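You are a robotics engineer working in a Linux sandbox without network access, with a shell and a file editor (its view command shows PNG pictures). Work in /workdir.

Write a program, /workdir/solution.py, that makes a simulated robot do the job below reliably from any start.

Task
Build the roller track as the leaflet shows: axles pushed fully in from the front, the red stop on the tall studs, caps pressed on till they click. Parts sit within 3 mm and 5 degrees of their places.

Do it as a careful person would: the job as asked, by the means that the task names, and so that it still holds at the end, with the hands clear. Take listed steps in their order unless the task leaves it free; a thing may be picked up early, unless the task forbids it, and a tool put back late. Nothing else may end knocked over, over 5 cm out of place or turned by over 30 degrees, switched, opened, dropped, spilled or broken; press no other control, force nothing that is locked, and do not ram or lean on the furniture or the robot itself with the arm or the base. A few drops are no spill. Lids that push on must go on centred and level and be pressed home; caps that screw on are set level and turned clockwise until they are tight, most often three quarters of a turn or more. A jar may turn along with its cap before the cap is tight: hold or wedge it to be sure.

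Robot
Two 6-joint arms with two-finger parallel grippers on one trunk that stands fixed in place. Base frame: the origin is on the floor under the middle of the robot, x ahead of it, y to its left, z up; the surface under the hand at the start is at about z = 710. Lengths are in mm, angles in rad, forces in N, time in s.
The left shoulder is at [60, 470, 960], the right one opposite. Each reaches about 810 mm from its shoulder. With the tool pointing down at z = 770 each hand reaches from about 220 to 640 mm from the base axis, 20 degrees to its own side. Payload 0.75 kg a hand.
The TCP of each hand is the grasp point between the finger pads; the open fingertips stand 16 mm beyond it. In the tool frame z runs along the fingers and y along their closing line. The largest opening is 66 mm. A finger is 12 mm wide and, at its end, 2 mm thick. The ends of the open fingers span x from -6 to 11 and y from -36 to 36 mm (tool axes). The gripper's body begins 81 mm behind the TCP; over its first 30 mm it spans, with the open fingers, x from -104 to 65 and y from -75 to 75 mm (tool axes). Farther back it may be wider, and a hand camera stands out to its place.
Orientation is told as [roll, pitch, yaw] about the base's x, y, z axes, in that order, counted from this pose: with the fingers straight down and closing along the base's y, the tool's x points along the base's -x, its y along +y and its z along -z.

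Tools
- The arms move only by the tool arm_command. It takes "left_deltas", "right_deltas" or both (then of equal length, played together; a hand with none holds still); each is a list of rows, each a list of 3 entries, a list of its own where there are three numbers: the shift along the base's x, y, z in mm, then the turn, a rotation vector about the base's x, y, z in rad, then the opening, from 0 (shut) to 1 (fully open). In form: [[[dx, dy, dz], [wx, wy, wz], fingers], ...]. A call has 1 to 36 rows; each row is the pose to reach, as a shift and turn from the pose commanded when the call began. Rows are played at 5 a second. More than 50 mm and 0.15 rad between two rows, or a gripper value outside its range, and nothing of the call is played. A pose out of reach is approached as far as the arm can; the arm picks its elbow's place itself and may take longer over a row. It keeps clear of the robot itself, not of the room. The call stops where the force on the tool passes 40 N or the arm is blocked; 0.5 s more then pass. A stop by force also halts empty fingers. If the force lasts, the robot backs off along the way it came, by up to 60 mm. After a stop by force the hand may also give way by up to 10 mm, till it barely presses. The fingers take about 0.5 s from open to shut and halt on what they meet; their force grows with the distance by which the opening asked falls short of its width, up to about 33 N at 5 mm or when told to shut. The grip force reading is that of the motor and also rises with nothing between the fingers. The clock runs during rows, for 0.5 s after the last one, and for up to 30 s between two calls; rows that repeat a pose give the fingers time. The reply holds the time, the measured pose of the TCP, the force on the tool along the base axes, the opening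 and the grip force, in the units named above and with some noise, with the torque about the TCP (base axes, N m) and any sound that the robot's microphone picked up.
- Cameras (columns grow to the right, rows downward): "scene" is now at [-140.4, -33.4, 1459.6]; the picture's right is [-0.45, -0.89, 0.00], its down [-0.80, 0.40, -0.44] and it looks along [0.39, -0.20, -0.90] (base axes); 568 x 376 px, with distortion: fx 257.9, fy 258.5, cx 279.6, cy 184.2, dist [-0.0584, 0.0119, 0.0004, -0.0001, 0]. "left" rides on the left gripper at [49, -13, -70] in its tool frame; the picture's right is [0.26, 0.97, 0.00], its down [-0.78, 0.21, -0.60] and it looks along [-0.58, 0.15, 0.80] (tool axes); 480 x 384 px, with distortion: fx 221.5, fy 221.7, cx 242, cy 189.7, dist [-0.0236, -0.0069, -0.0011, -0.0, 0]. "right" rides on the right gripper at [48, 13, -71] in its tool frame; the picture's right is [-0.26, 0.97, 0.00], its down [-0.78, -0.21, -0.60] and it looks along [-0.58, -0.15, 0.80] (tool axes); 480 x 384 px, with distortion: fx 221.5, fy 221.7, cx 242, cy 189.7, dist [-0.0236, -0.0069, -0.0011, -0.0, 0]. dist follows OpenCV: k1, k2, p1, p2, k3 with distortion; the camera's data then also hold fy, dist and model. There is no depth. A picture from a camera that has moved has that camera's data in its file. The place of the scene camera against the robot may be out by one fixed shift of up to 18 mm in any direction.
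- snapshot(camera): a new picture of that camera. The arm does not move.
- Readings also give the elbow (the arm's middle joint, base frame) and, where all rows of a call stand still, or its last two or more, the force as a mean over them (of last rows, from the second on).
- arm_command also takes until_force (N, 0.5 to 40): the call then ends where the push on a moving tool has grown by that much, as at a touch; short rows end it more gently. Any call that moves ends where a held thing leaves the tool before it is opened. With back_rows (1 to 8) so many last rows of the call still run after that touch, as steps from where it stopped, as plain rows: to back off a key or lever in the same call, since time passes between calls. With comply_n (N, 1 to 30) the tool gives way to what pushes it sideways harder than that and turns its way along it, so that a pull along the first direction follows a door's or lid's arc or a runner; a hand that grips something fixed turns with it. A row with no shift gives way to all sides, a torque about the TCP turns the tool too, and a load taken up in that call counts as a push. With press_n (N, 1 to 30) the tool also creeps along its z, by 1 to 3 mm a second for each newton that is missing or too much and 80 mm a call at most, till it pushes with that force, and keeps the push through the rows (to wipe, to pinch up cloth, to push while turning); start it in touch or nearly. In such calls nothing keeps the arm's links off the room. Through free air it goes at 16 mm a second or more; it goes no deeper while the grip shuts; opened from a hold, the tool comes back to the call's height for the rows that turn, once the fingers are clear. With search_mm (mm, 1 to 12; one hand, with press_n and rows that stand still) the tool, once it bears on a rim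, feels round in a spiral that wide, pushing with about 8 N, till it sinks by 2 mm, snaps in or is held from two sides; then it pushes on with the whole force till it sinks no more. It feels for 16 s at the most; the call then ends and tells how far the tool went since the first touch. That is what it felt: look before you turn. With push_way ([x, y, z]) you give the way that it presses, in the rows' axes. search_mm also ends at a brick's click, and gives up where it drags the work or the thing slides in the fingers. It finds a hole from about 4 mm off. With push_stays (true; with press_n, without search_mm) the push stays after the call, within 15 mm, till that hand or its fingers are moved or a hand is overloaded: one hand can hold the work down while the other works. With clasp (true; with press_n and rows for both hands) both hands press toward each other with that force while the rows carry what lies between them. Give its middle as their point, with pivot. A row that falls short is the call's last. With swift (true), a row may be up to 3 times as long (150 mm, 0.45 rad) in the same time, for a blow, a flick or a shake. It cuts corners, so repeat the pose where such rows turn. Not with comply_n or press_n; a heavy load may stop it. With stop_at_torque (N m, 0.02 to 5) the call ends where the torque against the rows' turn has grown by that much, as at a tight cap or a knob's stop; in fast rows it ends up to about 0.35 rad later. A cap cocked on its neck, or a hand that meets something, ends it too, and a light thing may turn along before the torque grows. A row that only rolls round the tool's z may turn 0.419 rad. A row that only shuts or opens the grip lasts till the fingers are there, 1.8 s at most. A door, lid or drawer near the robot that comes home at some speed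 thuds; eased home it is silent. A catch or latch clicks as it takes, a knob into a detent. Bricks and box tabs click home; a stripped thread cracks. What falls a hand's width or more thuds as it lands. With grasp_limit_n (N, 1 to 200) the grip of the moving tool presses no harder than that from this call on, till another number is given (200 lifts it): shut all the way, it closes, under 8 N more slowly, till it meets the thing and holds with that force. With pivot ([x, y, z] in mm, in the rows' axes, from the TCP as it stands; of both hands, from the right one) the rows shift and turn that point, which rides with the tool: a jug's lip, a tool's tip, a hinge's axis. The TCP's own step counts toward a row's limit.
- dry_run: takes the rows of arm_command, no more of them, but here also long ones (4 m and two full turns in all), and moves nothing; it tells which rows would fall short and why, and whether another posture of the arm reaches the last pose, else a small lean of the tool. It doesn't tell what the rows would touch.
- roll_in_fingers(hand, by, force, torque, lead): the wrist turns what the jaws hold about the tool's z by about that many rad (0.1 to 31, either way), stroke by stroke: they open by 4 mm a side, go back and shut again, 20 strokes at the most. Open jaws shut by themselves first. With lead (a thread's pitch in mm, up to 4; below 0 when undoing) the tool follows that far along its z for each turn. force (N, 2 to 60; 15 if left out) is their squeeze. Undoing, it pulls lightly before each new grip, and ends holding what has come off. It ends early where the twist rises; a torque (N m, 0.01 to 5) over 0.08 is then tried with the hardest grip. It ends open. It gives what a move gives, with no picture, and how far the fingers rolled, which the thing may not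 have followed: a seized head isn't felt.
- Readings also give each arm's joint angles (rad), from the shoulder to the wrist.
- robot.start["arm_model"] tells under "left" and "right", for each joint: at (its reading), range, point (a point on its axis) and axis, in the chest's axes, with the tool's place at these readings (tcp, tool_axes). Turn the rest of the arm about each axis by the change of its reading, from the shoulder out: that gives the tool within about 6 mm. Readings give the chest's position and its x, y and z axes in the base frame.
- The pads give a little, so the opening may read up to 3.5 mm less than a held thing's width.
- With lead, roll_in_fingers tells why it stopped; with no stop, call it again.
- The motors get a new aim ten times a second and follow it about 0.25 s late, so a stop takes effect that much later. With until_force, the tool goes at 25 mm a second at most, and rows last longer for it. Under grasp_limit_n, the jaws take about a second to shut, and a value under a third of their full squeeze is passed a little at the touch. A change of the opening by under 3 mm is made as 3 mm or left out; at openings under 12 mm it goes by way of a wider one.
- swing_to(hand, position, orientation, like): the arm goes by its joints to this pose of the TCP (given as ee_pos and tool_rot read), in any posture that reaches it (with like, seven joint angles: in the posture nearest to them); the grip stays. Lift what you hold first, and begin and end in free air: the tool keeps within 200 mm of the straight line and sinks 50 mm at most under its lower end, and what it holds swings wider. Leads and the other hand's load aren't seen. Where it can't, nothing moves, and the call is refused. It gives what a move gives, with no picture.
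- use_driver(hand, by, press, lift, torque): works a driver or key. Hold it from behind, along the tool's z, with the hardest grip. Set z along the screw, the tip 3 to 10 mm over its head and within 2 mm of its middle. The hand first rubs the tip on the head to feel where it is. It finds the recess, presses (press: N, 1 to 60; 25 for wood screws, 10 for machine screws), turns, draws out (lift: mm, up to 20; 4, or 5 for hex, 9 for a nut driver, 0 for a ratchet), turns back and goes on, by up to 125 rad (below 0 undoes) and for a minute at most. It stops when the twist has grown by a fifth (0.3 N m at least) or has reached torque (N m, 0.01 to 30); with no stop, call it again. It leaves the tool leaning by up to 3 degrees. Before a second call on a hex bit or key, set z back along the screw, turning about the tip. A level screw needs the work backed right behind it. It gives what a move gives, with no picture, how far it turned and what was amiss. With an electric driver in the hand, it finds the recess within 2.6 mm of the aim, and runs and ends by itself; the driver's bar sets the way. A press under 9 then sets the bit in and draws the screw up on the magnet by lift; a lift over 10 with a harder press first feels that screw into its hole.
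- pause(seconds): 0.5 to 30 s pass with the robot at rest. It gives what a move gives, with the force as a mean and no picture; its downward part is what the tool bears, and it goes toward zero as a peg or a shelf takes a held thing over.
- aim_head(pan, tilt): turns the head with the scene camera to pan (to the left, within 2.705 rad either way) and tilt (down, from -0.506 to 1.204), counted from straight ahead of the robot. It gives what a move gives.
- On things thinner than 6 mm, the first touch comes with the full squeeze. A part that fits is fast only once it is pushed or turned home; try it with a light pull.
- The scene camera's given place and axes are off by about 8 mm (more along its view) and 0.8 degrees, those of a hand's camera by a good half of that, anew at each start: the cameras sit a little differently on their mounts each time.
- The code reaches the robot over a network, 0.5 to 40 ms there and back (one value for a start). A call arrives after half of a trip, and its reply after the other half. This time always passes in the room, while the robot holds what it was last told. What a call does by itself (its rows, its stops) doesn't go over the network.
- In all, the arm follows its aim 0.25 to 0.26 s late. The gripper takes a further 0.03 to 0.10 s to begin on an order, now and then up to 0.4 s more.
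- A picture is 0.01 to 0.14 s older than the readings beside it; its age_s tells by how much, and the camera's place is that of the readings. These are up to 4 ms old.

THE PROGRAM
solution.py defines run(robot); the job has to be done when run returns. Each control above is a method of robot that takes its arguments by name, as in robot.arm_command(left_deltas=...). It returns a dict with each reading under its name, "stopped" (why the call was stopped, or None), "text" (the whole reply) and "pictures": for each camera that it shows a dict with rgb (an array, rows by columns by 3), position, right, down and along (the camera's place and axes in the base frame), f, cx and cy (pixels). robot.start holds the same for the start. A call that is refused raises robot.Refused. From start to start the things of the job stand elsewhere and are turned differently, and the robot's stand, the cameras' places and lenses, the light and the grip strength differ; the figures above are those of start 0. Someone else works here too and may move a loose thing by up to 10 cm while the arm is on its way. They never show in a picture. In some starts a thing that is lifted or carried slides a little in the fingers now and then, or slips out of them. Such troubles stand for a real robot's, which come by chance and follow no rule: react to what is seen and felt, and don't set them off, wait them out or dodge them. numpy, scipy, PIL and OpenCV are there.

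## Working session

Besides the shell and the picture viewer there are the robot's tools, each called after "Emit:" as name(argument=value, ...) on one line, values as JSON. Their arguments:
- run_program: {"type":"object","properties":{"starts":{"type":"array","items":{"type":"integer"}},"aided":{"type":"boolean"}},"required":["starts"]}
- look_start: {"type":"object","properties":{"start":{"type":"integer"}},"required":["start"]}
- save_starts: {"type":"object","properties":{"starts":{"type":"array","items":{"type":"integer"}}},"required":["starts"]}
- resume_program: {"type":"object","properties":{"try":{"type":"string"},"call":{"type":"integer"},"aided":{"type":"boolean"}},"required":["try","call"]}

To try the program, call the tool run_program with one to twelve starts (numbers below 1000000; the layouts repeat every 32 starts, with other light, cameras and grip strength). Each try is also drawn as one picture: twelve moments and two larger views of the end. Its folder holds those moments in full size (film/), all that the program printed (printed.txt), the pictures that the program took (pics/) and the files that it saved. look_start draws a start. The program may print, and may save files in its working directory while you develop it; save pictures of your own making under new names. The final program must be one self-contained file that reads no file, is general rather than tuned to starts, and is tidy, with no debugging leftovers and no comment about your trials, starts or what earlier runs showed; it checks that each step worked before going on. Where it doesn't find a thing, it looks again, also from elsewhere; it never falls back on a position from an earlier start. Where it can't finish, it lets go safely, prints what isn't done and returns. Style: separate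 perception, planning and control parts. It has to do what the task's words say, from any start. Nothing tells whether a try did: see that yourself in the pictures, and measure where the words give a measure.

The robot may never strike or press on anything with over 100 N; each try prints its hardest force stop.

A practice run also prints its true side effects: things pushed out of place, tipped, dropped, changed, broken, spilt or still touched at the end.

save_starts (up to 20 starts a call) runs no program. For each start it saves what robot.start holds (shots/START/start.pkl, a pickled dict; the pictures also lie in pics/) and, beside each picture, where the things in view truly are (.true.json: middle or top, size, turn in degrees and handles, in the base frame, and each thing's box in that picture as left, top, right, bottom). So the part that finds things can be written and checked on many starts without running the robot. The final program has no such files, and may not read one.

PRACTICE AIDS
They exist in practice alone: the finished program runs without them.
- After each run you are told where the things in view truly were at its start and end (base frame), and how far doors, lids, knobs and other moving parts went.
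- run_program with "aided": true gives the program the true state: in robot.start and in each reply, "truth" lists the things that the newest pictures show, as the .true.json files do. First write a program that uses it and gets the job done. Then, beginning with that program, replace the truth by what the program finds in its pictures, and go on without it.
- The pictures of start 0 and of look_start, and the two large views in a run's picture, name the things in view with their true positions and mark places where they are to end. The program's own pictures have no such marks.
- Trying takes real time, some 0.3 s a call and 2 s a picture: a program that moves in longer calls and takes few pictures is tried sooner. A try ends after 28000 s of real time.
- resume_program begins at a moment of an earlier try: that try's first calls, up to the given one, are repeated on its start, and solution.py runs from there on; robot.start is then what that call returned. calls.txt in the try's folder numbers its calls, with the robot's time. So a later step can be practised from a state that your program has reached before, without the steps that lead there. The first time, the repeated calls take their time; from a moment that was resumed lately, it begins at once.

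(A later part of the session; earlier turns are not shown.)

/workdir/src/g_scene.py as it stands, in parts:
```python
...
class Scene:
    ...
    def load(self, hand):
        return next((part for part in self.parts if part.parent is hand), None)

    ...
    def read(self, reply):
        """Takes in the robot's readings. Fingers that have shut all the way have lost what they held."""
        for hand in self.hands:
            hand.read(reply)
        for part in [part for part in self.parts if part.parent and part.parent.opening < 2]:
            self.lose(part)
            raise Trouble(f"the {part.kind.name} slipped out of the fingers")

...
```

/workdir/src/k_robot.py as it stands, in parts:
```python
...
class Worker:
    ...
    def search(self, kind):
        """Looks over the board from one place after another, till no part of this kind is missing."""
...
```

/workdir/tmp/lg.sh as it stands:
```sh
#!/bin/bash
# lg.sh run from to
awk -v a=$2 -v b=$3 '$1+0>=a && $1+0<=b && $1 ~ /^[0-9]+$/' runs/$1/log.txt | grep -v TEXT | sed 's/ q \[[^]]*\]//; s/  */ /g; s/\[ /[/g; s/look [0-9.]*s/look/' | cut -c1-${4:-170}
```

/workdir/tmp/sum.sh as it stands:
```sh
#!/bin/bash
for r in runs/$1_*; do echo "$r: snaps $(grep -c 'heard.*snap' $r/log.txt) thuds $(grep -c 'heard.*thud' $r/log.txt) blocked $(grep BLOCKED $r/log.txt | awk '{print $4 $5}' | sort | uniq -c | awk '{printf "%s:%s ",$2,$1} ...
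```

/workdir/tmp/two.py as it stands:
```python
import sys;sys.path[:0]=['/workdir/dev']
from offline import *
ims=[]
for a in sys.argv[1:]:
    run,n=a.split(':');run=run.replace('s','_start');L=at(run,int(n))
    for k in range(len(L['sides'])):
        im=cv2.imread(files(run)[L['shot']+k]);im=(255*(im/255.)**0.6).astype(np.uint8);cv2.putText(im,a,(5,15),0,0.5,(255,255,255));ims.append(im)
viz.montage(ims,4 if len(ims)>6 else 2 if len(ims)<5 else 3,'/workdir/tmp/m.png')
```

Emit:
run_program(starts=[288,289,291,293,295,297,300,302])

```text
start 288: the program ran to its end; ended at 1992 s after 1557 calls; force stops 0; side effects: none; picture: runs/041_start288/film.png
truly, at the start (base frame, mm): blue side rail middle [308.0, -255.0, 743.0], turned -90.0 degrees; blue side rail middle [356.0, -255.0, 743.0], turned -90.0 degrees; orange roller middle [339.0, 61.0, 737.0], turned -90.0 degrees; headed axle middle [354.0, -470.0, 734.0], turned -90.0 degrees; orange roller middle [339.0, 3.0, 737.0], turned -90.0 degrees; headed axle middle [354.0, -520.0, 734.0], turned -90.0 degrees; orange roller middle [338.0, -55.0, 737.0], turned -90.0 degrees; headed axle middle [354.0, -570.0, 734.0], turned -90.0 degrees; orange roller middle [451.0, 61.0, 737.0], turned -90.0 degrees; headed axle middle [506.0, -470.0, 734.0], turned -90.0 degrees; orange roller middle [451.0, 3.0, 737.0], turned -90.0 degrees; headed axle middle [506.0, -520.0, 734.0], turned -90.0 degrees; orange roller middle [450.0, -55.0, 737.0], turned -90.0 degrees; headed axle middle [506.0, -570.0, 734.0], turned -90.0 degrees; red end stop middle [571.0, -255.0, 733.0], turned -90.0 degrees; yellow stud cap middle [549.0, 65.0, 730.0], turned -90.0 degrees
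truly, at the end (base frame, mm): blue side rail middle [422.0, -254.0, 755.0], turned -90.0 degrees; blue side rail middle [518.0, -254.0, 755.0], turned -90.0 degrees; orange roller middle [470.0, -317.0, 763.0], turned -90.0 degrees; headed axle middle [466.0, -191.0, 764.0], turned -90.0 degrees; orange roller middle [470.0, -275.0, 763.0], turned -90.0 degrees; headed axle middle [466.0, -233.0, 764.0], turned -90.0 degrees; orange roller middle [470.0, -360.0, 763.0], turned -90.0 degrees; headed axle middle [466.0, -275.0, 764.0], turned -90.0 degrees; orange roller middle [471.0, -149.0, 763.0], turned -90.0 degrees; headed axle middle [465.0, -317.0, 764.0], turned -90.0 degrees; orange roller middle [471.0, -191.0, 763.0], turned -90.0 degrees; headed axle middle [466.0, -149.0, 764.0], turned -90.0 degrees; orange roller middle [471.0, -233.0, 763.0], turned -90.0 degrees; headed axle middle [465.0, -360.0, 764.0], turned -90.0 degrees; red end stop middle [470.0, -397.0, 787.0], turned 179.0 degrees; yellow stud cap middle [518.0, -111.0, 785.0], turned -175.0 degrees
FAILED 20 the cap would not go in

start 289: the program ran to its end; ended at 1778 s after 1284 calls; force stops 0; side effects: none; picture: runs/041_start289/film.png
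truly, at the start (base frame, mm): blue side rail middle [259.0, -105.0, 743.0], turned -90.0 degrees; blue side rail middle [307.0, -105.0, 743.0], turned -90.0 degrees; orange roller middle [289.0, 211.0, 737.0], turned -90.0 degrees; headed axle middle [304.0, -319.0, 734.0], turned -90.0 degrees; orange roller middle [289.0, 153.0, 737.0], turned -90.0 degrees; headed axle middle [304.0, -369.0, 734.0], turned -90.0 degrees; orange roller middle [289.0, 95.0, 737.0], turned -90.0 degrees; headed axle middle [304.0, -419.0, 734.0], turned -90.0 degrees; orange roller middle [401.0, 211.0, 737.0], turned -90.0 degrees; headed axle middle [456.0, -319.0, 734.0], turned -90.0 degrees; orange roller middle [401.0, 153.0, 737.0], turned -90.0 degrees; headed axle middle [456.0, -369.0, 734.0], turned -90.0 degrees; orange roller middle [401.0, 95.0, 737.0], turned -90.0 degrees; headed axle middle [456.0, -419.0, 734.0], turned -90.0 degrees; red end stop middle [522.0, -105.0, 733.0], turned -90.0 degrees; yellow stud cap middle [499.0, 215.0, 730.0], turned -90.0 degrees
truly, at the end (base frame, mm): blue side rail middle [371.0, -105.0, 755.0], turned -90.0 degrees; blue side rail middle [467.0, -105.0, 755.0], turned -90.0 degrees; orange roller middle [420.0, -42.0, 763.0], turned -90.0 degrees; headed axle middle [415.0, 0.0, 764.0], turned -90.0 degrees; orange roller middle [420.0, -168.0, 763.0], turned -90.0 degrees; headed axle middle [414.0, -42.0, 764.0], turned -90.0 degrees; orange roller middle [420.0, -211.0, 763.0], turned -90.0 degrees; headed axle middle [414.0, -127.0, 764.0], turned -90.0 degrees; orange roller middle [420.0, -126.0, 763.0], turned -90.0 degrees; headed axle middle [414.0, -210.0, 764.0], turned -90.0 degrees; orange roller middle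 [420.0, -84.0, 763.0], turned -90.0 degrees; headed axle middle [414.0, -84.0, 764.0], turned -90.0 degrees; orange roller middle [420.0, 0.0, 763.0], turned -90.0 degrees; headed axle middle [414.0, -168.0, 764.0], turned -90.0 degrees; red end stop middle [418.0, -248.0, 787.0], turned -180.0 degrees; yellow stud cap middle [467.0, -248.0, 807.0], turned 173.0 degrees

start 291: the program ran to its end; ended at 1103 s after 754 calls; force stops 1, the hardest at 40 N; side effects: none; picture: runs/041_start291/film.png
truly, at the start (base frame, mm): blue side rail middle [358.0, -205.0, 743.0], turned -90.0 degrees; blue side rail middle [406.0, -205.0, 743.0], turned -90.0 degrees; orange roller middle [389.0, 111.0, 737.0], turned -90.0 degrees; headed axle middle [404.0, -420.0, 734.0], turned -90.0 degrees; orange roller middle [389.0, 53.0, 737.0], turned -90.0 degrees; headed axle middle [404.0, -470.0, 734.0], turned -90.0 degrees; orange roller middle [388.0, -5.0, 737.0], turned -90.0 degrees; headed axle middle [404.0, -520.0, 734.0], turned -90.0 degrees; orange roller middle [501.0, 111.0, 737.0], turned -90.0 degrees; headed axle middle [556.0, -420.0, 734.0], turned -90.0 degrees; orange roller middle [501.0, 53.0, 737.0], turned -90.0 degrees; headed axle middle [556.0, -470.0, 734.0], turned -90.0 degrees; orange roller middle [500.0, -5.0, 737.0], turned -90.0 degrees; headed axle middle [556.0, -520.0, 734.0], turned -90.0 degrees; red end stop middle [621.0, -205.0, 733.0], turned -90.0 degrees; yellow stud cap middle [599.0, 115.0, 730.0], turned -90.0 degrees
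truly, at the end (base frame, mm): blue side rail middle [567.0, -205.0, 755.0], turned -90.0 degrees; blue side rail middle [471.0, -205.0, 755.0], turned -90.0 degrees; orange roller middle [518.0, -227.0, 762.0], turned -90.0 degrees; headed axle middle [404.0, -420.0, 734.0], turned -90.0 degrees; orange roller middle [518.0, -269.0, 762.0], turned -90.0 degrees; headed axle middle [514.0, -310.0, 764.0], turned -90.0 degrees; orange roller middle [520.0, -310.0, 763.0], turned -90.0 degrees; headed axle middle [436.0, -267.0, 762.0], turned -94.0 degrees; orange roller middle [518.0, -185.0, 762.0], turned -90.0 degrees; headed axle middle [556.0, -420.0, 734.0], turned -90.0 degrees; orange roller middle [518.0, -141.0, 762.0], turned -90.0 degrees; headed axle middle [556.0, -470.0, 734.0], turned -90.0 degrees; orange roller middle [518.0, -101.0, 762.0], turned -90.0 degrees; headed axle middle [383.0, -325.0, 728.0], turned -89.0 degrees; red end stop middle [621.0, -205.0, 733.0], turned -90.0 degrees; yellow stud cap middle [599.0, 115.0, 730.0], turned -90.0 degrees
FAILED 11 no clear way was found

start 293: the program ran to its end; ended at 2303 s after 1415 calls; force stops 0; side effects: none; picture: runs/041_start293/film.png
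truly, at the start (base frame, mm): blue side rail middle [308.0, -105.0, 743.0], turned -90.0 degrees; blue side rail middle [356.0, -105.0, 743.0], turned -90.0 degrees; orange roller middle [339.0, 211.0, 737.0], turned -90.0 degrees; headed axle middle [354.0, -320.0, 734.0], turned -90.0 degrees; orange roller middle [339.0, 153.0, 737.0], turned -90.0 degrees; headed axle middle [354.0, -370.0, 734.0], turned -90.0 degrees; orange roller middle [339.0, 95.0, 737.0], turned -90.0 degrees; headed axle middle [354.0, -420.0, 734.0], turned -90.0 degrees; orange roller middle [451.0, 211.0, 737.0], turned -90.0 degrees; headed axle middle [506.0, -320.0, 734.0], turned -90.0 degrees; orange roller middle [451.0, 153.0, 737.0], turned -90.0 degrees; headed axle middle [506.0, -370.0, 734.0], turned -90.0 degrees; orange roller middle [451.0, 95.0, 737.0], turned -90.0 degrees; headed axle middle [506.0, -420.0, 734.0], turned -90.0 degrees; red end stop middle [562.0, -120.0, 733.0], turned 92.0 degrees; yellow stud cap middle [540.0, 203.0, 730.0], turned -17.0 degrees
truly, at the end (base frame, mm): blue side rail middle [421.0, -104.0, 755.0], turned -90.0 degrees; blue side rail middle [517.0, -104.0, 755.0], turned -90.0 degrees; orange roller middle [470.0, -167.0, 763.0], turned -90.0 degrees; headed axle middle [465.0, 1.0, 764.0], turned -90.0 degrees; orange roller middle [470.0, -126.0, 763.0], turned -90.0 degrees; headed axle middle [464.0, -83.0, 764.0], turned -90.0 degrees; orange roller middle [470.0, -209.0, 763.0], turned -90.0 degrees; headed axle middle [465.0, -42.0, 764.0], turned -90.0 degrees; orange roller middle [470.0, -42.0, 763.0], turned -90.0 degrees; headed axle middle [465.0, -126.0, 764.0], turned -90.0 degrees; orange roller middle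 [470.0, -83.0, 763.0], turned -90.0 degrees; headed axle middle [464.0, -168.0, 764.0], turned -90.0 degrees; orange roller middle [470.0, 1.0, 763.0], turned -90.0 degrees; headed axle middle [464.0, -209.0, 764.0], turned -90.0 degrees; red end stop middle [469.0, -248.0, 787.0], turned 180.0 degrees; yellow stud cap middle [516.0, -248.0, 807.0], turned -96.0 degrees

start 295: the program ran to its end; ended at 1902 s after 1388 calls; force stops 0; side effects: none; picture: runs/041_start295/film.png
truly, at the start (base frame, mm): blue side rail middle [308.0, -205.0, 743.0], turned -90.0 degrees; blue side rail middle [356.0, -205.0, 743.0], turned -90.0 degrees; orange roller middle [339.0, 111.0, 737.0], turned -90.0 degrees; headed axle middle [354.0, -420.0, 734.0], turned -90.0 degrees; orange roller middle [339.0, 53.0, 737.0], turned -90.0 degrees; headed axle middle [354.0, -470.0, 734.0], turned -90.0 degrees; orange roller middle [338.0, -5.0, 737.0], turned -90.0 degrees; headed axle middle [354.0, -520.0, 734.0], turned -90.0 degrees; orange roller middle [451.0, 111.0, 737.0], turned -90.0 degrees; headed axle middle [506.0, -420.0, 734.0], turned -90.0 degrees; orange roller middle [451.0, 53.0, 737.0], turned -90.0 degrees; headed axle middle [506.0, -470.0, 734.0], turned -90.0 degrees; orange roller middle [450.0, -5.0, 737.0], turned -90.0 degrees; headed axle middle [506.0, -520.0, 734.0], turned -90.0 degrees; red end stop middle [571.0, -205.0, 733.0], turned -90.0 degrees; yellow stud cap middle [533.0, 131.0, 730.0], turned 26.0 degrees
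truly, at the end (base frame, mm): blue side rail middle [422.0, -205.0, 755.0], turned -90.0 degrees; blue side rail middle [518.0, -205.0, 755.0], turned -90.0 degrees; orange roller middle [470.0, -184.0, 763.0], turned -90.0 degrees; headed axle middle [465.0, -310.0, 764.0], turned -90.0 degrees; orange roller middle [470.0, -268.0, 763.0], turned -90.0 degrees; headed axle middle [465.0, -100.0, 764.0], turned -90.0 degrees; orange roller middle [470.0, -310.0, 763.0], turned -90.0 degrees; headed axle middle [465.0, -142.0, 764.0], turned -90.0 degrees; orange roller middle [471.0, -100.0, 763.0], turned -90.0 degrees; headed axle middle [465.0, -226.0, 764.0], turned -90.0 degrees; orange roller middle [471.0, -142.0, 763.0], turned -90.0 degrees; headed axle middle [465.0, -184.0, 764.0], turned -90.0 degrees; orange roller middle [470.0, -226.0, 763.0], turned -90.0 degrees; headed axle middle [465.0, -268.0, 764.0], turned -90.0 degrees; red end stop middle [469.0, -348.0, 787.0], turned 0.0 degrees; yellow stud cap middle [517.0, -348.0, 807.0], turned -38.0 degrees

start 297: the program ran to its end; ended at 2058 s after 1622 calls; force stops 0; side effects: none; picture: runs/041_start297/film.png
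truly, at the start (base frame, mm): blue side rail middle [358.0, -155.0, 743.0], turned -90.0 degrees; blue side rail middle [406.0, -155.0, 743.0], turned -90.0 degrees; orange roller middle [389.0, 161.0, 737.0], turned -90.0 degrees; headed axle middle [404.0, -370.0, 734.0], turned -90.0 degrees; orange roller middle [389.0, 103.0, 737.0], turned -90.0 degrees; headed axle middle [404.0, -420.0, 734.0], turned -90.0 degrees; orange roller middle [389.0, 45.0, 737.0], turned -90.0 degrees; headed axle middle [404.0, -470.0, 734.0], turned -90.0 degrees; orange roller middle [501.0, 161.0, 737.0], turned -90.0 degrees; headed axle middle [556.0, -370.0, 734.0], turned -90.0 degrees; orange roller middle [501.0, 103.0, 737.0], turned -90.0 degrees; headed axle middle [556.0, -420.0, 734.0], turned -90.0 degrees; orange roller middle [501.0, 45.0, 737.0], turned -90.0 degrees; headed axle middle [556.0, -470.0, 734.0], turned -90.0 degrees; red end stop middle [621.0, -155.0, 733.0], turned -90.0 degrees; yellow stud cap middle [599.0, 165.0, 730.0], turned -90.0 degrees
truly, at the end (base frame, mm): blue side rail middle [471.0, -154.0, 755.0], turned -90.0 degrees; blue side rail middle [567.0, -154.0, 755.0], turned -90.0 degrees; orange roller middle [520.0, -218.0, 763.0], turned -90.0 degrees; headed axle middle [515.0, -50.0, 764.0], turned -90.0 degrees; orange roller middle [520.0, -134.0, 763.0], turned -90.0 degrees; headed axle middle [515.0, -175.0, 764.0], turned -90.0 degrees; orange roller middle [520.0, -260.0, 763.0], turned -90.0 degrees; headed axle middle [515.0, -260.0, 764.0], turned -90.0 degrees; orange roller middle [520.0, -175.0, 763.0], turned -90.0 degrees; headed axle middle [515.0, -92.0, 764.0], turned -90.0 degrees; orange roller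 middle [520.0, -92.0, 763.0], turned -90.0 degrees; headed axle middle [515.0, -218.0, 764.0], turned -90.0 degrees; orange roller middle [520.0, -49.0, 763.0], turned -90.0 degrees; headed axle middle [515.0, -134.0, 764.0], turned -90.0 degrees; red end stop middle [519.0, -299.0, 787.0], turned 180.0 degrees; yellow stud cap middle [543.0, -352.0, 731.0], turned 121.0 degrees
FAILED 17 the cap would not go in

start 300: the program ran to its end; ended at 1751 s after 1440 calls; force stops 0; side effects: none; picture: runs/041_start300/film.png
truly, at the start (base frame, mm): blue side rail middle [308.0, -155.0, 743.0], turned -90.0 degrees; blue side rail middle [356.0, -155.0, 743.0], turned -90.0 degrees; orange roller middle [339.0, 161.0, 737.0], turned -90.0 degrees; headed axle middle [354.0, -370.0, 734.0], turned -90.0 degrees; orange roller middle [339.0, 103.0, 737.0], turned -90.0 degrees; headed axle middle [354.0, -420.0, 734.0], turned -90.0 degrees; orange roller middle [339.0, 45.0, 737.0], turned -90.0 degrees; headed axle middle [354.0, -470.0, 734.0], turned -90.0 degrees; orange roller middle [451.0, 161.0, 737.0], turned -90.0 degrees; headed axle middle [506.0, -370.0, 734.0], turned -90.0 degrees; orange roller middle [451.0, 103.0, 737.0], turned -90.0 degrees; headed axle middle [506.0, -420.0, 734.0], turned -90.0 degrees; orange roller middle [451.0, 45.0, 737.0], turned -90.0 degrees; headed axle middle [506.0, -470.0, 734.0], turned -90.0 degrees; red end stop middle [571.0, -155.0, 733.0], turned -90.0 degrees; yellow stud cap middle [549.0, 165.0, 730.0], turned -90.0 degrees
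truly, at the end (base frame, mm): blue side rail middle [518.0, -154.0, 755.0], turned -90.0 degrees; blue side rail middle [421.0, -154.0, 755.0], turned -90.0 degrees; orange roller middle [470.0, -91.0, 763.0], turned -90.0 degrees; headed axle middle [464.0, -175.0, 764.0], turned -90.0 degrees; orange roller middle [470.0, -217.0, 763.0], turned -90.0 degrees; headed axle middle [465.0, -133.0, 764.0], turned -90.0 degrees; orange roller middle [470.0, -259.0, 763.0], turned -90.0 degrees; headed axle middle [465.0, -91.0, 764.0], turned -90.0 degrees; orange roller middle [470.0, -175.0, 763.0], turned -90.0 degrees; headed axle middle [465.0, -49.0, 764.0], turned -90.0 degrees; orange roller middle [470.0, -133.0, 763.0], turned -90.0 degrees; headed axle middle [464.0, -217.0, 764.0], turned -90.0 degrees; orange roller middle [470.0, -49.0, 763.0], turned -90.0 degrees; headed axle middle [464.0, -259.0, 764.0], turned -90.0 degrees; red end stop middle [335.0, -34.0, 732.0], turned -180.0 degrees; yellow stud cap middle [549.0, 165.0, 730.0], turned -90.0 degrees
FAILED 16 the stop would not go in

start 302: the program ran to its end; ended at 1753 s after 1334 calls; force stops 0; side effects: none; picture: runs/041_start302/film.png
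truly, at the start (base frame, mm): blue side rail middle [258.0, -205.0, 743.0], turned -90.0 degrees; blue side rail middle [318.0, -229.0, 743.0], turned 94.0 degrees; orange roller middle [289.0, 111.0, 737.0], turned -90.0 degrees; headed axle middle [304.0, -420.0, 734.0], turned -90.0 degrees; orange roller middle [289.0, 53.0, 737.0], turned -90.0 degrees; headed axle middle [304.0, -470.0, 734.0], turned -90.0 degrees; orange roller middle [288.0, -5.0, 737.0], turned -90.0 degrees; headed axle middle [304.0, -520.0, 734.0], turned -90.0 degrees; orange roller middle [401.0, 111.0, 737.0], turned -90.0 degrees; headed axle middle [456.0, -420.0, 734.0], turned -90.0 degrees; orange roller middle [401.0, 53.0, 737.0], turned -90.0 degrees; headed axle middle [456.0, -470.0, 734.0], turned -90.0 degrees; orange roller middle [400.0, -5.0, 737.0], turned -90.0 degrees; headed axle middle [456.0, -520.0, 734.0], turned -90.0 degrees; red end stop middle [521.0, -205.0, 733.0], turned -90.0 degrees; yellow stud cap middle [499.0, 115.0, 730.0], turned -90.0 degrees
truly, at the end (base frame, mm): blue side rail middle [371.0, -204.0, 755.0], turned -90.0 degrees; blue side rail middle [467.0, -205.0, 755.0], turned 90.0 degrees; orange roller middle [420.0, -141.0, 763.0], turned -90.0 degrees; headed axle middle [415.0, -100.0, 764.0], turned -90.0 degrees; orange roller middle [420.0, -267.0, 763.0], turned -90.0 degrees; headed axle middle [415.0, -225.0, 764.0], turned -90.0 degrees; orange roller middle [420.0, -310.0, 763.0], turned -90.0 degrees; headed axle middle [415.0, -141.0, 764.0], turned -90.0 degrees; orange roller middle [420.0, -100.0, 763.0], turned -90.0 degrees; headed axle middle [415.0, -184.0, 764.0], turned -90.0 degrees; orange roller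 middle [420.0, -184.0, 763.0], turned -90.0 degrees; headed axle middle [415.0, -267.0, 764.0], turned -90.0 degrees; orange roller middle [420.0, -225.0, 763.0], turned -90.0 degrees; headed axle middle [414.0, -310.0, 764.0], turned -90.0 degrees; red end stop middle [418.0, -348.0, 787.0], turned 180.0 degrees; yellow stud cap middle [467.0, -62.0, 785.0], turned -81.0 degrees
```

```bash
cd /workdir; bash tmp/sum.sh 041 24 | sed 's/  */ /g'
```

```text
runs/041_start288: snaps 3 thuds 0 blocked cap6.2:32 final 
 40 65.4 DROPPED rail 1 14 [-116.1 -4.6 56.5]
 42 67.6 TROUBLE 0 the rail slipped out of the fingers
 200 280.3 DROPPED roller 12 19 [-20.8 32.7 104.7]
 202 281.9 TROUBLE 0 the roller slipped out of the fingers
 443 593.4 DROPPED axle 23 25 [-139.7 107.2 87.6]
 445 595.0 TROUBLE 0 the axle slipped out of the fingers
 914 1212.6 DROPPED stop 22 23 [ -0.7 -143.2 125.2]
 916 1214.4 TROUBLE 0 the stop slipped out of the fingers
1022 1343.4 DROPPED cap 7 10 [ 52.2 152.4 112.7]
1024 1345.3 TROUBLE 0 the cap slipped out of the fingers
1043 1376.9 TROUBLE 1 the fingers missed the cap
1205 1597.1 TROUBLE 0 the cap would not go in
1258 1649.3 TROUBLE 1 the cap would not go in
1308 1717.2 TROUBLE 2 the cap would not go in
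1358 1769.2 TROUBLE 3 the cap would not go in
1408 1820.5 TROUBLE 4 the cap would not go in
1455 1871.1 TROUBLE 5 the cap would not go in
1502 1921.1 TROUBLE 6 the cap would not go in
1549 1971.4 TROUBLE 7 the cap would not go in
1549 1971.4 FAILED 20 the cap would not go in
1549 1971.4 TROUBLE 0 there is no place to put the cap down
1549 1971.4 TROUBLE 1 there is no place to put the cap down
1555 1977.8 TROUBLE 2 there is no place to put the cap down
runs/041_start289: snaps 4 thuds 1 blocked axle104:2 axle8:2 roller28.3:1 final 0.7 0.4 0.5 0.4 -1.7 -1.3 
 84 109.3 DROPPED rail 2 9 [-139.3 0.7 63.8]
 86 111.2 TROUBLE 0 the rail slipped out of the fingers
 106 160.1 hand over left 7.5 [-56.2 101.7 228.9] [ 69.3 -72.1 0.3] [ -0. -14.4 11.2] [ 0. 12.7 14.8]
 301 418.7 DROPPED roller 19 19 [ -0.5 -22.5 82.6]
 303 421.4 TROUBLE 0 the roller slipped out of the fingers
 770 1031.8 DROPPED axle 16 20 [-145.9 31.6 130.3]
 772 1034.1 TROUBLE 0 the axle slipped out of the fingers
 951 1310.2 DROPPED stop 1 24 [100.6 -0.6 47.7]
 953 1313.4 TROUBLE 0 the stop slipped out of the fingers
1040 1440.3 TROUBLE 0 the fingers missed the cap
1105 1539.7 DROPPED cap 9 18 [-24.6 161.2 89.3]
1107 1541.9 TROUBLE 0 the cap slipped out of the fingers
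runs/041_start291: snaps 0 thuds 1 blocked roller28.3:1 final 
 33 66.2 STOPPED arm_command stopped in row 3 (right hand): the force on the tool passed its limit at 40 N 
 33 66.2 TROUBLE 0 the right arm was stopped: stopped in row 3 (right hand): the force on the tool passed i
 128 192.4 DROPPED rail 1 9 [-113.7 0.8 54.7]
 130 194.8 TROUBLE 0 the rail slipped out of the fingers
 321 428.8 DROPPED roller 10 16 [-29.2 47.3 110.3]
 323 430.6 TROUBLE 0 the roller slipped out of the fingers
 658 874.4 DROPPED axle 15 28 [-82.3 -63.9 124. ]
 660 876.2 TROUBLE 0 the axle slipped out of the fingers
 687 933.4 TROUBLE 1 no clear way was found
 696 957.0 TROUBLE 2 no clear way was found
 705 982.8 TROUBLE 3 no clear way was found
 713 1008.1 TROUBLE 4 no clear way was found
 721 1027.6 TROUBLE 5 no clear way was found
 729 1054.3 TROUBLE 6 no clear way was found
 737 1074.7 TROUBLE 7 no clear way was found
 737 1074.7 FAILED 11 no clear way was found
runs/041_start293: snaps 4 thuds 0 blocked axle104:1 final -3.8 -4.1 -4.0 -0.1 -0.4 -0.6 
 34 54.1 DROPPED rail 4 14 [-119.8 -10. 101.6]
 36 56.4 TROUBLE 0 the rail slipped out of the fingers
 195 260.8 DROPPED roller 12 14 [ 0.6 105.2 112.9]
 197 263.5 TROUBLE 0 the roller slipped out of the fingers
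 778 970.5 DROPPED axle 5 19 [-123. -205.9 95.1]
 780 972.7 TROUBLE 0 the axle slipped out of the fingers
 971 1538.0 TROUBLE 0 one axle can't be found
1102 1852.1 DROPPED stop 5 17 [ 64.7 -13.4 95.4]
1104 1854.8 TROUBLE 0 the stop slipped out of the fingers
1223 2047.8 DROPPED cap 16 18 [ 49.2 -143.5 140.6]
1225 2050.3 TROUBLE 0 the cap slipped out of the fingers
runs/041_start295: snaps 4 thuds 0 blocked axle104:7 rail74.2:1 final -3.8 -3.8 0.1 -0.2 -0.1 -0.2 
 102 128.6 DROPPED rail 2 9 [-138. 2.7 59.5]
 104 131.2 TROUBLE 0 the rail slipped out of the fingers
 125 188.6 hand over left 6.3 [-102.7 204.2 229.8] [ 43.1 -75.1 -50. ] [ 0. -36. 11.4] [ 0. 3.5 14. ]
 201 275.9 DROPPED roller 3 17 [-137.3 192.4 104.4]
 203 278.2 TROUBLE 0 the roller slipped out of the fingers
 449 579.9 DROPPED axle 14 25 [-65.7 1.6 127.6]
 451 581.8 TROUBLE 0 the axle slipped out of the fingers
 931 1249.1 TROUBLE 0 the axle would not go in
1009 1353.5 TROUBLE 0 the stop has moved
1023 1374.6 DROPPED stop 9 24 [ 66.3 -7.5 103.5]
1025 1377.4 TROUBLE 1 the stop slipped out of the fingers
1044 1433.5 hand over right 21.5 [-102.6 202.7 227. ] [57.8 70.6 40.9] [ 0.1 -31.5 13.4] [ 0. -36.7 11.
1082 1482.1 TROUBLE 2 the stop needs another grip
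1165 1600.3 DROPPED cap 3 18 [-126.7 116. 64.1]
1167 1602.2 TROUBLE 0 the cap slipped out of the fingers
runs/041_start297: snaps 0 thuds 3 blocked axle104:4 cap6.2:25 rail74.2:2 final 
 117 137.2 DROPPED rail 3 9 [-113.5 9.6 83.5]
 119 139.1 TROUBLE 0 the rail slipped out of the fingers
 195 239.8 DROPPED roller 1 17 [-129. 199. 58.5]
 197 241.7 TROUBLE 0 the roller slipped out of the fingers
 639 835.8 DROPPED axle 16 26 [-96.8 8.2 133. ]
 641 837.7 TROUBLE 0 the axle slipped out of the fingers
 886 1167.3 TROUBLE 0 the axle would not go in
1123 1480.5 DROPPED stop 10 18 [-45. 17.5 100.4]
1125 1482.4 TROUBLE 0 the stop slipped out of the fingers
1209 1600.1 DROPPED cap 18 18 [ 47. -144.5 106.2]
1211 1602.0 TROUBLE 0 the cap slipped out of the fingers
1259 1666.5 TROUBLE 1 the cap did not stay in its place
1330 1742.8 TROUBLE 2 the cap would not go in
1389 1798.6 TROUBLE 3 the cap would not go in
1446 1856.9 TROUBLE 4 the cap would not go in
1494 1911.5 TROUBLE 5 the cap would not go in
1544 1963.7 TROUBLE 6 the cap would not go in
1591 2019.1 TROUBLE 7 the cap would not go in
1591 2019.1 FAILED 17 the cap would not go in
1606 2034.5 TROUBLE 0 the cap would not go down
runs/041_start300: snaps 0 thuds 1 blocked axle104:1 roller28.3:1 stop32.2:28 final 
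 34 54.2 DROPPED rail 3 16 [-168.4 -12. 100.2]
 36 56.0 TROUBLE 0 the rail slipped out of the fingers
 348 453.7 DROPPED roller 1 14 [-128.5 199.9 56.1]
 350 455.6 TROUBLE 0 the roller slipped out of the fingers
 651 833.1 DROPPED axle 8 22 [ -4.4 -193.4 133.1]
 653 835.3 TROUBLE 0 the axle slipped out of the fingers
1013 1313.3 DROPPED stop 19 24 [ 9.6 -134. 138. ]
1015 1315.4 TROUBLE 0 the stop slipped out of the fingers
1100 1402.5 TROUBLE 1 the stop would not go in
1156 1453.3 TROUBLE 2 the stop would not go in
1207 1505.7 TROUBLE 3 the stop would not go in
1257 1554.6 TROUBLE 4 the stop would not go in
1314 1608.0 TROUBLE 5 the stop would not go in
1368 1660.5 TROUBLE 6 the stop would not go in
1422 1713.2 TROUBLE 7 the stop would not go in
1422 1713.2 FAILED 16 the stop would not go in
runs/041_start302: snaps 4 thuds 1 blocked axle104:8 roller28.3:1 final -3.6 0.0 0.1 0.0 -0.0 -0.1 
 34 57.7 DROPPED rail 12 14 [ 39.6 -6.2 162.7]
 36 59.6 TROUBLE 0 the rail slipped out of the fingers
 55 115.5 hand over right 6.1 [-49.5 199.4 181.1] [-90.8 -29.2 -30.1] [ 0.1 12.9 13.6] [ 0. -23. 8.9]
 77 136.2 hand over left 8.8 [-51.1 204.6 179. ] [96.1 -5.2 27. ] [ 0.1 -22.9 9. ] [ 0. 19.4 13. ]
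 282 397.8 DROPPED roller 8 12 [ 5.2 71.6 89.9]
 284 399.9 TROUBLE 0 the roller slipped out of the fingers
 544 730.0 DROPPED axle 22 24 [-131.6 98. 72.5]
 546 731.9 TROUBLE 0 the axle slipped out of the fingers
 929 1220.8 TROUBLE 0 the axle would not go in
 991 1295.4 TROUBLE 1 the axle would not go in
1075 1413.5 DROPPED stop 1 23 [104.2 0.5 51.8]
1077 1415.7 TROUBLE 0 the stop slipped out of the fingers
1133 1490.5 DROPPED cap 8 18 [108.7 53.7 106.6]
1135 1492.7 TROUBLE 0 the cap slipped out of the fingers
```

```bash
cd /workdir; bash tmp/lg.sh 041_start300 1005 1050 130 | grep -vE " look |keys" | cut -c1-120 | head -70
```

```text
1006 1305.3 move r 3 miss [0.3 0. -1.2 -0.1 -0.1 0. ] F [-7.8, -4.2, 2.4] w 32.4
1007 1305.3 close 130/0.79 [1. -1.7 5.1]
1008 1306.2 move r 1 miss [1. 0.2 -1.1 -0.1 -0. 0. ] F [-7.9, -4.4, 3.1] w 32.4
1009 1306.2 close 130/0.80 [0.9 0.4 -1.7]
1011 1308.4 move r 3 miss [0.1 -0.2 -0. -0.1 0. -0.1] F [9.3, 3.9, -3.8] w 19.1
1012 1308.4 approach 1.0
1013 1313.3 move r 19 miss [-0.1 0.1 -1.1 0. 0.1 -0.1] F [4.4, 2.6, -1.6] w 19.1
1013 1313.3 DROPPED stop 19 24 [9.6 -134. 138. ]
1015 1315.4 TROUBLE 0 the stop slipped out of the fingers
1017 1318.9 move r 7 miss [-0.4 0.2 0.9 0.1 -0.1 -0.2] F [-0.1, 0.4, -3.6] w 65.9
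1018 1318.9 review 251 0.83
1018 1318.9 seek stop 20 [45.6 -109.6 10.6] [-0.1 0.4 -86.1] 0.47 23/0.48 1
1018 1318.9 seek stop 20 [37.4 -112.8 23.3] [0.3 -0.6 -85.4] 0.5 34/0.26 1
1018 1318.9 seek stop 20 [10.1 -120.6 75.3] [-3.1 24.5 -82.9] 1.08 103/0.46 0.8
1018 1318.9 seek stop 20 [0.4 -123.8 77.8] [-3.1 8.9 -84.8] 1.41 112/0.50 0.8
1018 1318.9 seek stop 20 [-0.9 -126.5 94.2] [-5.5 27.4 -82.2] 1.46 106/0.58 0.8
1018 1318.9 seek stop 22.0 [46.6 -103.6 9.9] [-0. 0.5 -86.1] 0.48 14/0.79 1
1018 1318.9 seek stop 22.0 [37.6 -110.5 22.3] [0.4 -0. -84.4] 0.56 28/0.36 1
1018 1318.9 seek stop 22.0 [16.7 -116.1 52. ] [1.7 5.6 -86. ] 1.17 64/0.69 0.8
1018 1318.9 seek stop 22.0 [6.8 -119.7 62.1] [3.8 1.8 -86.9] 1.42 66/0.85 0.8
1018 1318.9 seek stop 22.0 [3.6 -121.8 71.5] [3.6 10.7 -85.6] 1.45 92/0.55 0.8
1018 1318.9 seek stop 20 [5.4 -121.9 71.2] [-3.3 7.9 -84.8] 1.27 107/0.54 0.9
1019 1321.6 move r 2 miss [-1.5 0. -1. 0.2 0. 0. ] F [-6.1, -1.6, -0.4] w 65.9
1020 1321.6 review 308 0.8
1021 1325.7 move r 14 miss [0.3 0.3 -0.6 0.1 0. 0.1] F [-6.9, -3.0, -0.9] w 65.9
1022 1325.7 review 336 0.69
1022 1325.7 seek stop 20 [45.2 -108.9 11.2] [0.1 0.3 -85.6] 0.83 91/0.16 1
1022 1325.7 seek stop 20 [36. -113. 23.3] [-0.2 0.3 -85.3] 1.17 125/0.10 1
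1022 1325.7 seek stop 20 [6.4 -120. 62.9] [-1.9 -2.5 -86.6] 2.74 365/0.72 0.8
1022 1325.7 seek stop 20 [6.3 -120. 62.7] [-2. -2.8 -86.6] 3.48 349/0.71 0.8
1022 1325.7 seek stop 20 [6.2 -120. 62.8] [-2. -2.8 -86.6] 3.51 344/0.70 0.8
1022 1325.7 seek stop 22.0 [46. -107.8 9.8] [-0.1 0.3 -86.6] 0.82 63/0.25 1
1022 1325.7 seek stop 22.0 [36. -111.6 22.8] [0.7 -0. -85.8] 1.16 86/0.22 1
1022 1325.7 seek stop 22.0 [6.3 -120.3 63.7] [1.6 2.1 -86.4] 2.92 261/0.81 0.8
1022 1325.7 seek stop 22.0 [6.3 -120.3 63.8] [1.6 2.1 -86.4] 3.63 253/0.82 0.8
1022 1325.7 seek stop 22.0 [6.3 -120.3 63.7] [1.6 2.1 -86.5] 3.64 260/0.82 0.8
1022 1325.7 seek stop 20 [6.4 -120.1 63.3] [-1.8 -2.2 -86.5] 3.27 360/0.72 0.9
1022 1325.7 choose [(61, 20, -120, 3), (51, 22, -120, -2), (30, 22, -120, -2), (29, 20, -120, 3), (29, 20, -120, 3)]
1022 1325.7 choose [(38, 20, -120, 3), (23, 22, -120, 2), (-13, 20, -120, 3), (-14, 22, -120, 2), (-19, 20, -120, 3)]
1022 1325.7 stop [6.3 -120. 62.8] 352 0.72
1022 1325.7 fetch 4.8 right [6.3 -120. 62.8] None
1023 1336.4 move r 19 miss [-0.8 1.5 0.8 0.1 0.1 0.3] F [4.9, 1.9, -2.1] w 65.9
1024 1336.4 target stop 147/0.46 [0.2 -0.3 -0.3]
1025 1337.7 move r 2 miss [-0.6 0.2 0.8 -0.2 -0. 0.2] F [1.2, -0.4, 1.9] w 65.9
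1026 1337.7 target stop 162/0.49 [-0. -0.2 -0.1]
1028 1339.9 move r 3 miss [-0.4 -0.3 0.9 0.1 0.1 -0.2] F [1.8, -0.4, 1.9] w 32.0
1029 1339.9 close 172/0.38 [-0.5 -0.8 5.3]
1030 1340.8 move r 1 miss [-1.3 -1.2 -1.3 -0.1 0.3 -0.2] F [-0.1, 0.2, 2.4] w 32.0
1031 1340.8 close 183/0.41 [-0.7 -0.6 -0.8]
1033 1343.0 move r 3 miss [-0.7 0.1 -0.8 -0. 0.2 -0.2] F [-0.6, -1.0, -3.6] w 21.1
1034 1343.0 approach 2.5
1035 1345.5 move r 8 miss [0.8 0.2 -1.1 0.1 0.4 -0.2] F [4.9, 2.8, -3.1] w 21.1
1036 1349.3 move l 10 miss [1.8 0.7 -1. 0.1 0.1 0.2] F [-5.2, 8.0, 1.5] w 65.9
1038 1349.3 approach 0.6
1039 1350.7 move r 1 miss [-0.2 0.4 0. 0. 0.1 -0.1] F [5.6, 1.8, -2.1] w 21.1
1042 1353.5 move r 2 miss [-0.7 -0.9 -1.3 -0.1 -0.2 -0.1] F [0.6, 0.4, 0.9] w 21.1
1045 1354.8 move r 1 miss [-0.8 -0.4 -1.4 0. 0.1 -0.1] F [-5.2, -1.6, -0.5] w 21.1
1048 1355.9 move r 1 miss [-0.1 -0.4 -0.3 -0. 0.2 -0.1] F [6.2, 1.3, -1.6] w 21.1
```

```bash
cd /workdir; cat > tmp/t10.py <<'EOF'
import glob,re,collections
W=collections.defaultdict(list)
for f in sorted(glob.glob('runs/0[34]*_start*/log.txt')):
    L=open(f).read().splitlines();kind=None
    for k,l in enumerate(L):
        m=re.search(r' target (\w+)',l)
        if m: kind=m[1]
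        if ' close ' in l and not any(' close ' in x for x in L[k+1:k+5]):
            for x in L[k+1:k+6]:
                m=re.search(r' move .* w ([\d.]+)',x)
                if m: W[kind].append((float(m[1]),f[5:17]));break
for k,v in W.items():
    v.sort();print(k,len(v),v[:3],v[len(v)//2][0],v[-8:])
EOF
python3 tmp/t10.py; python3 tmp/two.py 041s288:1160 041s297:1290 2>&1 | tail -1; bash tmp/lg.sh 041_start288 1022 1062 130 | grep -vE " look |keys" | cut -c1-120 | head -50
```

```text
rail 134 [(13.6, '030_start35/'), (13.6, '030_start78/'), (13.6, '038_start194')] 13.8 [(41.6, '034_start6/l'), (41.6, '041_start289'), (48.4, '034_start3/l'), (48.4, '041_start289'), (48.6, '034_start6/l'), (48.6, '038_start211'), (48.6, '041_start295'), (48.6, '041_start302')]
roller 384 [(25.9, '038_start209'), (25.9, '041_start295'), (26.2, '040_start260')] 28.7 [(29.1, '040_start269'), (29.1, '041_start288'), (29.1, '041_start291'), (29.1, '041_start291'), (29.1, '041_start291'), (29.1, '041_start302'), (29.1, '041_start302'), (29.1, '041_start302')]
axle 293 [(14.2, '038_start200'), (14.2, '038_start200'), (14.2, '041_start289')] 14.4 [(14.7, '040_start260'), (14.7, '040_start260'), (14.7, '040_start260'), (14.7, '040_start260'), (14.7, '041_start291'), (15.0, '030_start78/'), (28.1, '030_start141'), (65.9, '030_start141')]
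stop 66 [(18.9, '034_start1/l'), (18.9, '035_start1/l'), (18.9, '039_start255')] 19.2 [(21.1, '030_start115'), (21.1, '037_start115'), (21.1, '041_start300'), (21.2, '041_start295'), (21.4, '030_start115'), (29.0, '037_start115'), (29.2, '041_start295'), (31.7, '030_start115')]
cap 251 [(16.2, '039_start225'), (16.2, '040_start261'), (16.4, '038_start202')] 16.9 [(17.3, '039_start249'), (17.3, '039_start249'), (17.3, '040_start269'), (17.3, '041_start302'), (20.6, '041_start297'), (29.9, '030_start96/'), (30.0, '041_start288'), (30.1, '041_start289')]
1022 1343.4 move r 7 miss [0.8 1. 1.8 -0.1 0.1 0. ] F [5.7, 3.2, -3.6] w 16.8
1022 1343.4 DROPPED cap 7 10 [52.2 152.4 112.7]
1024 1345.3 TROUBLE 0 the cap slipped out of the fingers
1026 1349.2 move r 9 miss [-0.5 0.2 -0.5 -0.3 0.1 0.2] F [5.2, 3.6, -1.6] w 66.1
1027 1349.2 review 318 0.53
1027 1349.2 seek cap 18 [92.9 204.6 8.1] [0.2 0.3 74.1] 0.89 15/0.67 1
1027 1349.2 seek cap 18 [91.3 201.7 12.6] [-2.4 -54.5 58.5] 1.11 11/1.00 0.8
1027 1349.2 seek cap 18 [86. 197.1 18.5] [59.1 1.8 -87.6] 1.11 9/0.78 0.8
1027 1349.2 seek cap 18 [53. 160.4 57.2] [-2.9 -45.6 77.3] 0.95 13/0.85 0.8
1027 1349.2 seek cap 18 [51.1 158.9 56.5] [-2.5 -7.6 74.6] 0.77 16/0.50 0.9
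1028 1353.5 move r 13 miss [1.3 1.7 0.9 -0.1 -0.3 0.1] F [-2.8, -2.5, 1.1] w 66.1
1029 1353.5 review 180 0.86
1030 1361.5 move r 34 miss [-1.9 1.6 0.2 0.4 0.5 -0.3] F [-7.0, -5.8, 0.9] w 66.1
1031 1361.5 review 204 0.81
1031 1361.5 seek cap 18 [93.8 203.2 9.4] [-0.2 0.8 83.7] 3.26 61/0.56 1
1031 1361.5 seek cap 18 [93. 202.7 11.4] [-19. -13.6 90.9] 3.51 56/0.93 0.8
1031 1361.5 seek cap 18 [92.8 204.1 12.2] [33. -22.1 14.4] 3.52 54/0.70 0.8
1031 1361.5 seek cap 18 [90.2 204.2 19. ] [10.4 -15.2 -81. ] 0.46 55/0.47 0.8
1031 1361.5 seek cap 18 [52.3 142.1 38.7] [-3.4 -1.8 80.2] 0.9 17/0.00 0.9
1031 1361.5 cap [93. 202.8 10.8] 57 0.96
1031 1361.5 fetch 12.4 right [93. 202.8 10.8] None
1032 1367.7 move r 17 miss [-0.5 -0.1 0.2 0.2 -0.1 0. ] F [-3.9, -5.7, 1.8] w 66.1
1033 1367.7 target cap 38/0.68 [-4.5 0.2 -0.6]
1034 1369.3 move r 4 miss [2.3 4. 17.7 1.5 -0.8 0.2] F [-4.8, -9.2, 2.2] w 66.1
1035 1369.3 target cap 37/0.49 [-2.1 0. -1.6]
1037 1371.8 move r 4 miss [2.9 5.8 21.1 1.4 -1.1 0. ] F [1.5, 1.1, 2.1] w 30.0
1038 1371.8 close 38/0.55 [-2. 6.8 24.9]
1039 1373.4 move r 5 miss [7.2 7.6 36.2 2.5 -1.6 -0.1] F [-5.9, -8.5, 1.8] w 30.0
1040 1373.4 close 38/0.55 [7.4 7.4 36.8]
1043 1376.9 move r 4 miss [0. -1.8 0.4 0.1 -0.1 -0.1] F [2.7, 3.6, -3.1] w 30.0
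1043 1376.9 TROUBLE 1 the fingers missed the cap
1045 1381.4 move r 13 miss [-0.6 0.1 -0.2 -0.1 -0.2 -0.1] F [5.7, 5.7, -0.4] w 66.1
1046 1381.4 review 275 0.55
1046 1381.4 seek cap 18 [93.1 203.6 8.9] [0. 0.5 -82.1] 1.15 21/0.90 1
1046 1381.4 seek cap 18 [79.3 196.5 24.7] [-2.3 -55.3 75.3] 1.46 20/1.00 0.8
1046 1381.4 seek cap 18 [77.4 196. 27. ] [21.9 -31.6 -69.3] 1.41 23/1.00 0.8
1046 1381.4 seek cap 18 [72.8 194.4 32.8] [26.2 -42.4 9.6] 1.43 21/1.00 0.8
1046 1381.4 seek cap 18 [85.3 199.3 17.4] [-21.4 -24.5 79.3] 1.36 23/0.96 0.9
1047 1386.6 move r 18 miss [-0.5 0.3 -3.5 0. 0.5 0.1] F [-7.2, -6.5, 0.3] w 66.1
1048 1386.6 review 206 0.81
1049 1388.7 move r 5 miss [-0.3 -0.1 -0.7 0.1 0.4 0.1] F [4.8, 8.0, -2.1] w 66.1
1050 1388.7 review 232 0.47
1050 1388.7 seek cap 18 [93. 202.8 8.4] [-0.6 -0.1 88.1] 3.37 78/0.73 1
1050 1388.7 seek cap 18 [93.3 202.6 8.5] [-4.4 -28.2 6.4] 3.87 62/0.85 0.8
1050 1388.7 seek cap 18 [94. 202.3 8.1] [13.2 -28.7 -67.7] 3.85 60/0.77 0.8
1050 1388.7 seek cap 18 [93.9 202.6 8.2] [62.3 41.6 90.7] 3.02 66/0.77 0.8
1050 1388.7 seek cap 18 [93.8 202.4 8. ] [-21.9 -19.5 79.9] 3.87 63/0.86 0.9
1050 1388.7 cap [94.2 202.3 7.5] 61 0.82
1050 1388.7 fetch 15.9 left [80.8 321.5 8.1] [-135. 120. 8.5]
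1051 1404.6 move r 23 miss [-0.4 -0.9 -1.3 -0.2 0.4 0.2] F [4.5, 1.4, -0.5] w 66.1
```

View /workdir/tmp/m.png

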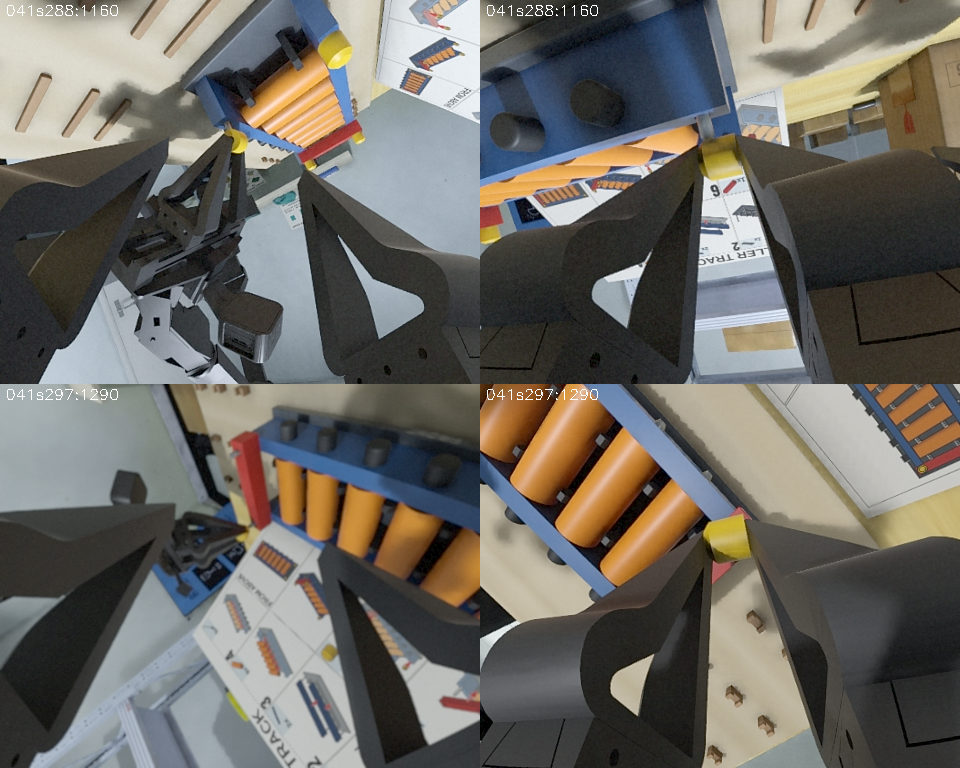

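```bash
cd /workdir; bash tmp/lg.sh 041_start288 1031 1040 170 | grep -E " move |look" | cut -c1-150; grep -E "^103[2-9] " runs/041_start288/log.txt | grep " q " | sed 's/.* q /q /; s/  */ /g' | cut -c1-60; ls runs/041_start288/fit | awk '$1+0>=1033 && $1+0<=1050' | tr '\n' ' '
```

```text
1031 1361.5 look kit 404/0.82 r [0.3 -0.6 0. 0.1 -0.3 -0. ]
1032 1367.7 move r 17 miss [-0.5 -0.1 0.2 0.2 -0.1 0. ] F [-3.9, -5.7, 1.8] w 66.1
1033 1367.7 look kit 343/0.64 r [-0.1 -0.5 0.1 0.1 -0.1 0.1]
1034 1369.3 move r 4 miss [2.3 4. 17.7 1.5 -0.8 0.2] F [-4.8, -9.2, 2.2] w 66.1
1035 1369.3 look kit 289/0.64 r [0.1 -0.7 0.2 -0. -0.1 -0. ]
1037 1371.8 move r 4 miss [2.9 5.8 21.1 1.4 -1.1 0. ] F [1.5, 1.1, 2.1] w 30.0
1038 1371.8 look kit 246/0.73 r [-0.5 -0.3 -0.8 -0.2 0.1 -0. ]
1039 1373.4 move r 5 miss [7.2 7.6 36.2 2.5 -1.6 -0.1] F [-5.9, -8.5, 1.8] w 30.0
1040 1373.4 look kit 229/0.73 r [0. -0.2 0.5 0.1 -0. -0. ]
q [ 0.4 -3.1 6.4 -4.5 -4. 7. ] F [-3.9, -5.7, 1.8] w 66.1
q [ -0.1 -37.2 17.2 1.6 -9.1 3.3] F [-4.8, -9.2, 2.2] w 66.1
q [ 2.4 -33.8 1.5 0.5 2. -0.1] F [1.5, 1.1, 2.1] w 30.0
q [ -2.2 -55.8 -3.4 9.3 4.3 -8.9] F [-5.9, -8.5, 1.8] w 30.0
1033.jpg 1035.jpg 1038.jpg 1040.jpg 1046.jpg 1048.jpg 1050.jpg 
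```

```bash
cd /workdir; grep -E "^103[2-9] .*TEXT" runs/041_start288/log.txt | cut -c1-200; grep -h TEXT runs/0[34]*/log.txt | sed 's/^ *[0-9]* *[0-9.]* //; s/[0-9][0-9.]*/N/g' | cut -c1-130 | sort | uniq -c | sort -rn | head -20; python3 - <<'EOF'
import pickle,numpy as np
np.set_printoptions(precision=2,suppress=True)
C,M=pickle.load(open('/workdir/runs/041_start288/calls.pkl','rb'))
for n,name,k,r in C:
    if n in (1032,1034,1039): print(n,r['right_ee_pos'],r['right_joint angles'],r['right_elbow'],'L',r['left_ee_pos'],r['left_elbow'],r['left_tool_rot'])
EOF
```

```text
    440 TEXT arm_command stops so far: N, the hardest at N N
    163 TEXT arm_command heard: snap
     10 TEXT pause stops so far: N, the hardest at N N
      7 TEXT arm_command heard: thud
      4 TEXT arm_command stopped in row N (right hand): the held thing left the tool; the commanded pose is now the measured one
      3 TEXT swing_to stops so far: N, the hardest at N N
      3 TEXT arm_command stopped in row N (right hand): the force on the tool passed its limit at N N (the readings are from after the sto
1032 [520.5, -46.0, 787.2] [0.941, 0.965, 0.0, 1.155, -1.007, 0.806, 1.6] [225.0, -243.0, 1082.0] L [327.3, 342.8, 1011.9] [61.0, 469.8, 1266.0] [-0.005, 0.0, 0.002]
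1034 [538.9, -36.7, 786.8] [0.955, 1.213, 0.0, 0.651, -0.869, 1.166, 1.623] [233.9, -223.9, 1009.0] L [327.3, 342.8, 1012.0] [61.0, 469.8, 1266.0] [-0.005, 0.0, 0.002]
1039 [564.2, -38.7, 783.3] [0.911, 1.229, 0.0, 0.632, -0.873, 1.072, 1.531] [244.9, -231.2, 1004.0] L [327.3, 342.8, 1012.0] [61.0, 469.8, 1266.0] [-0.005, 0.0, 0.002]
```

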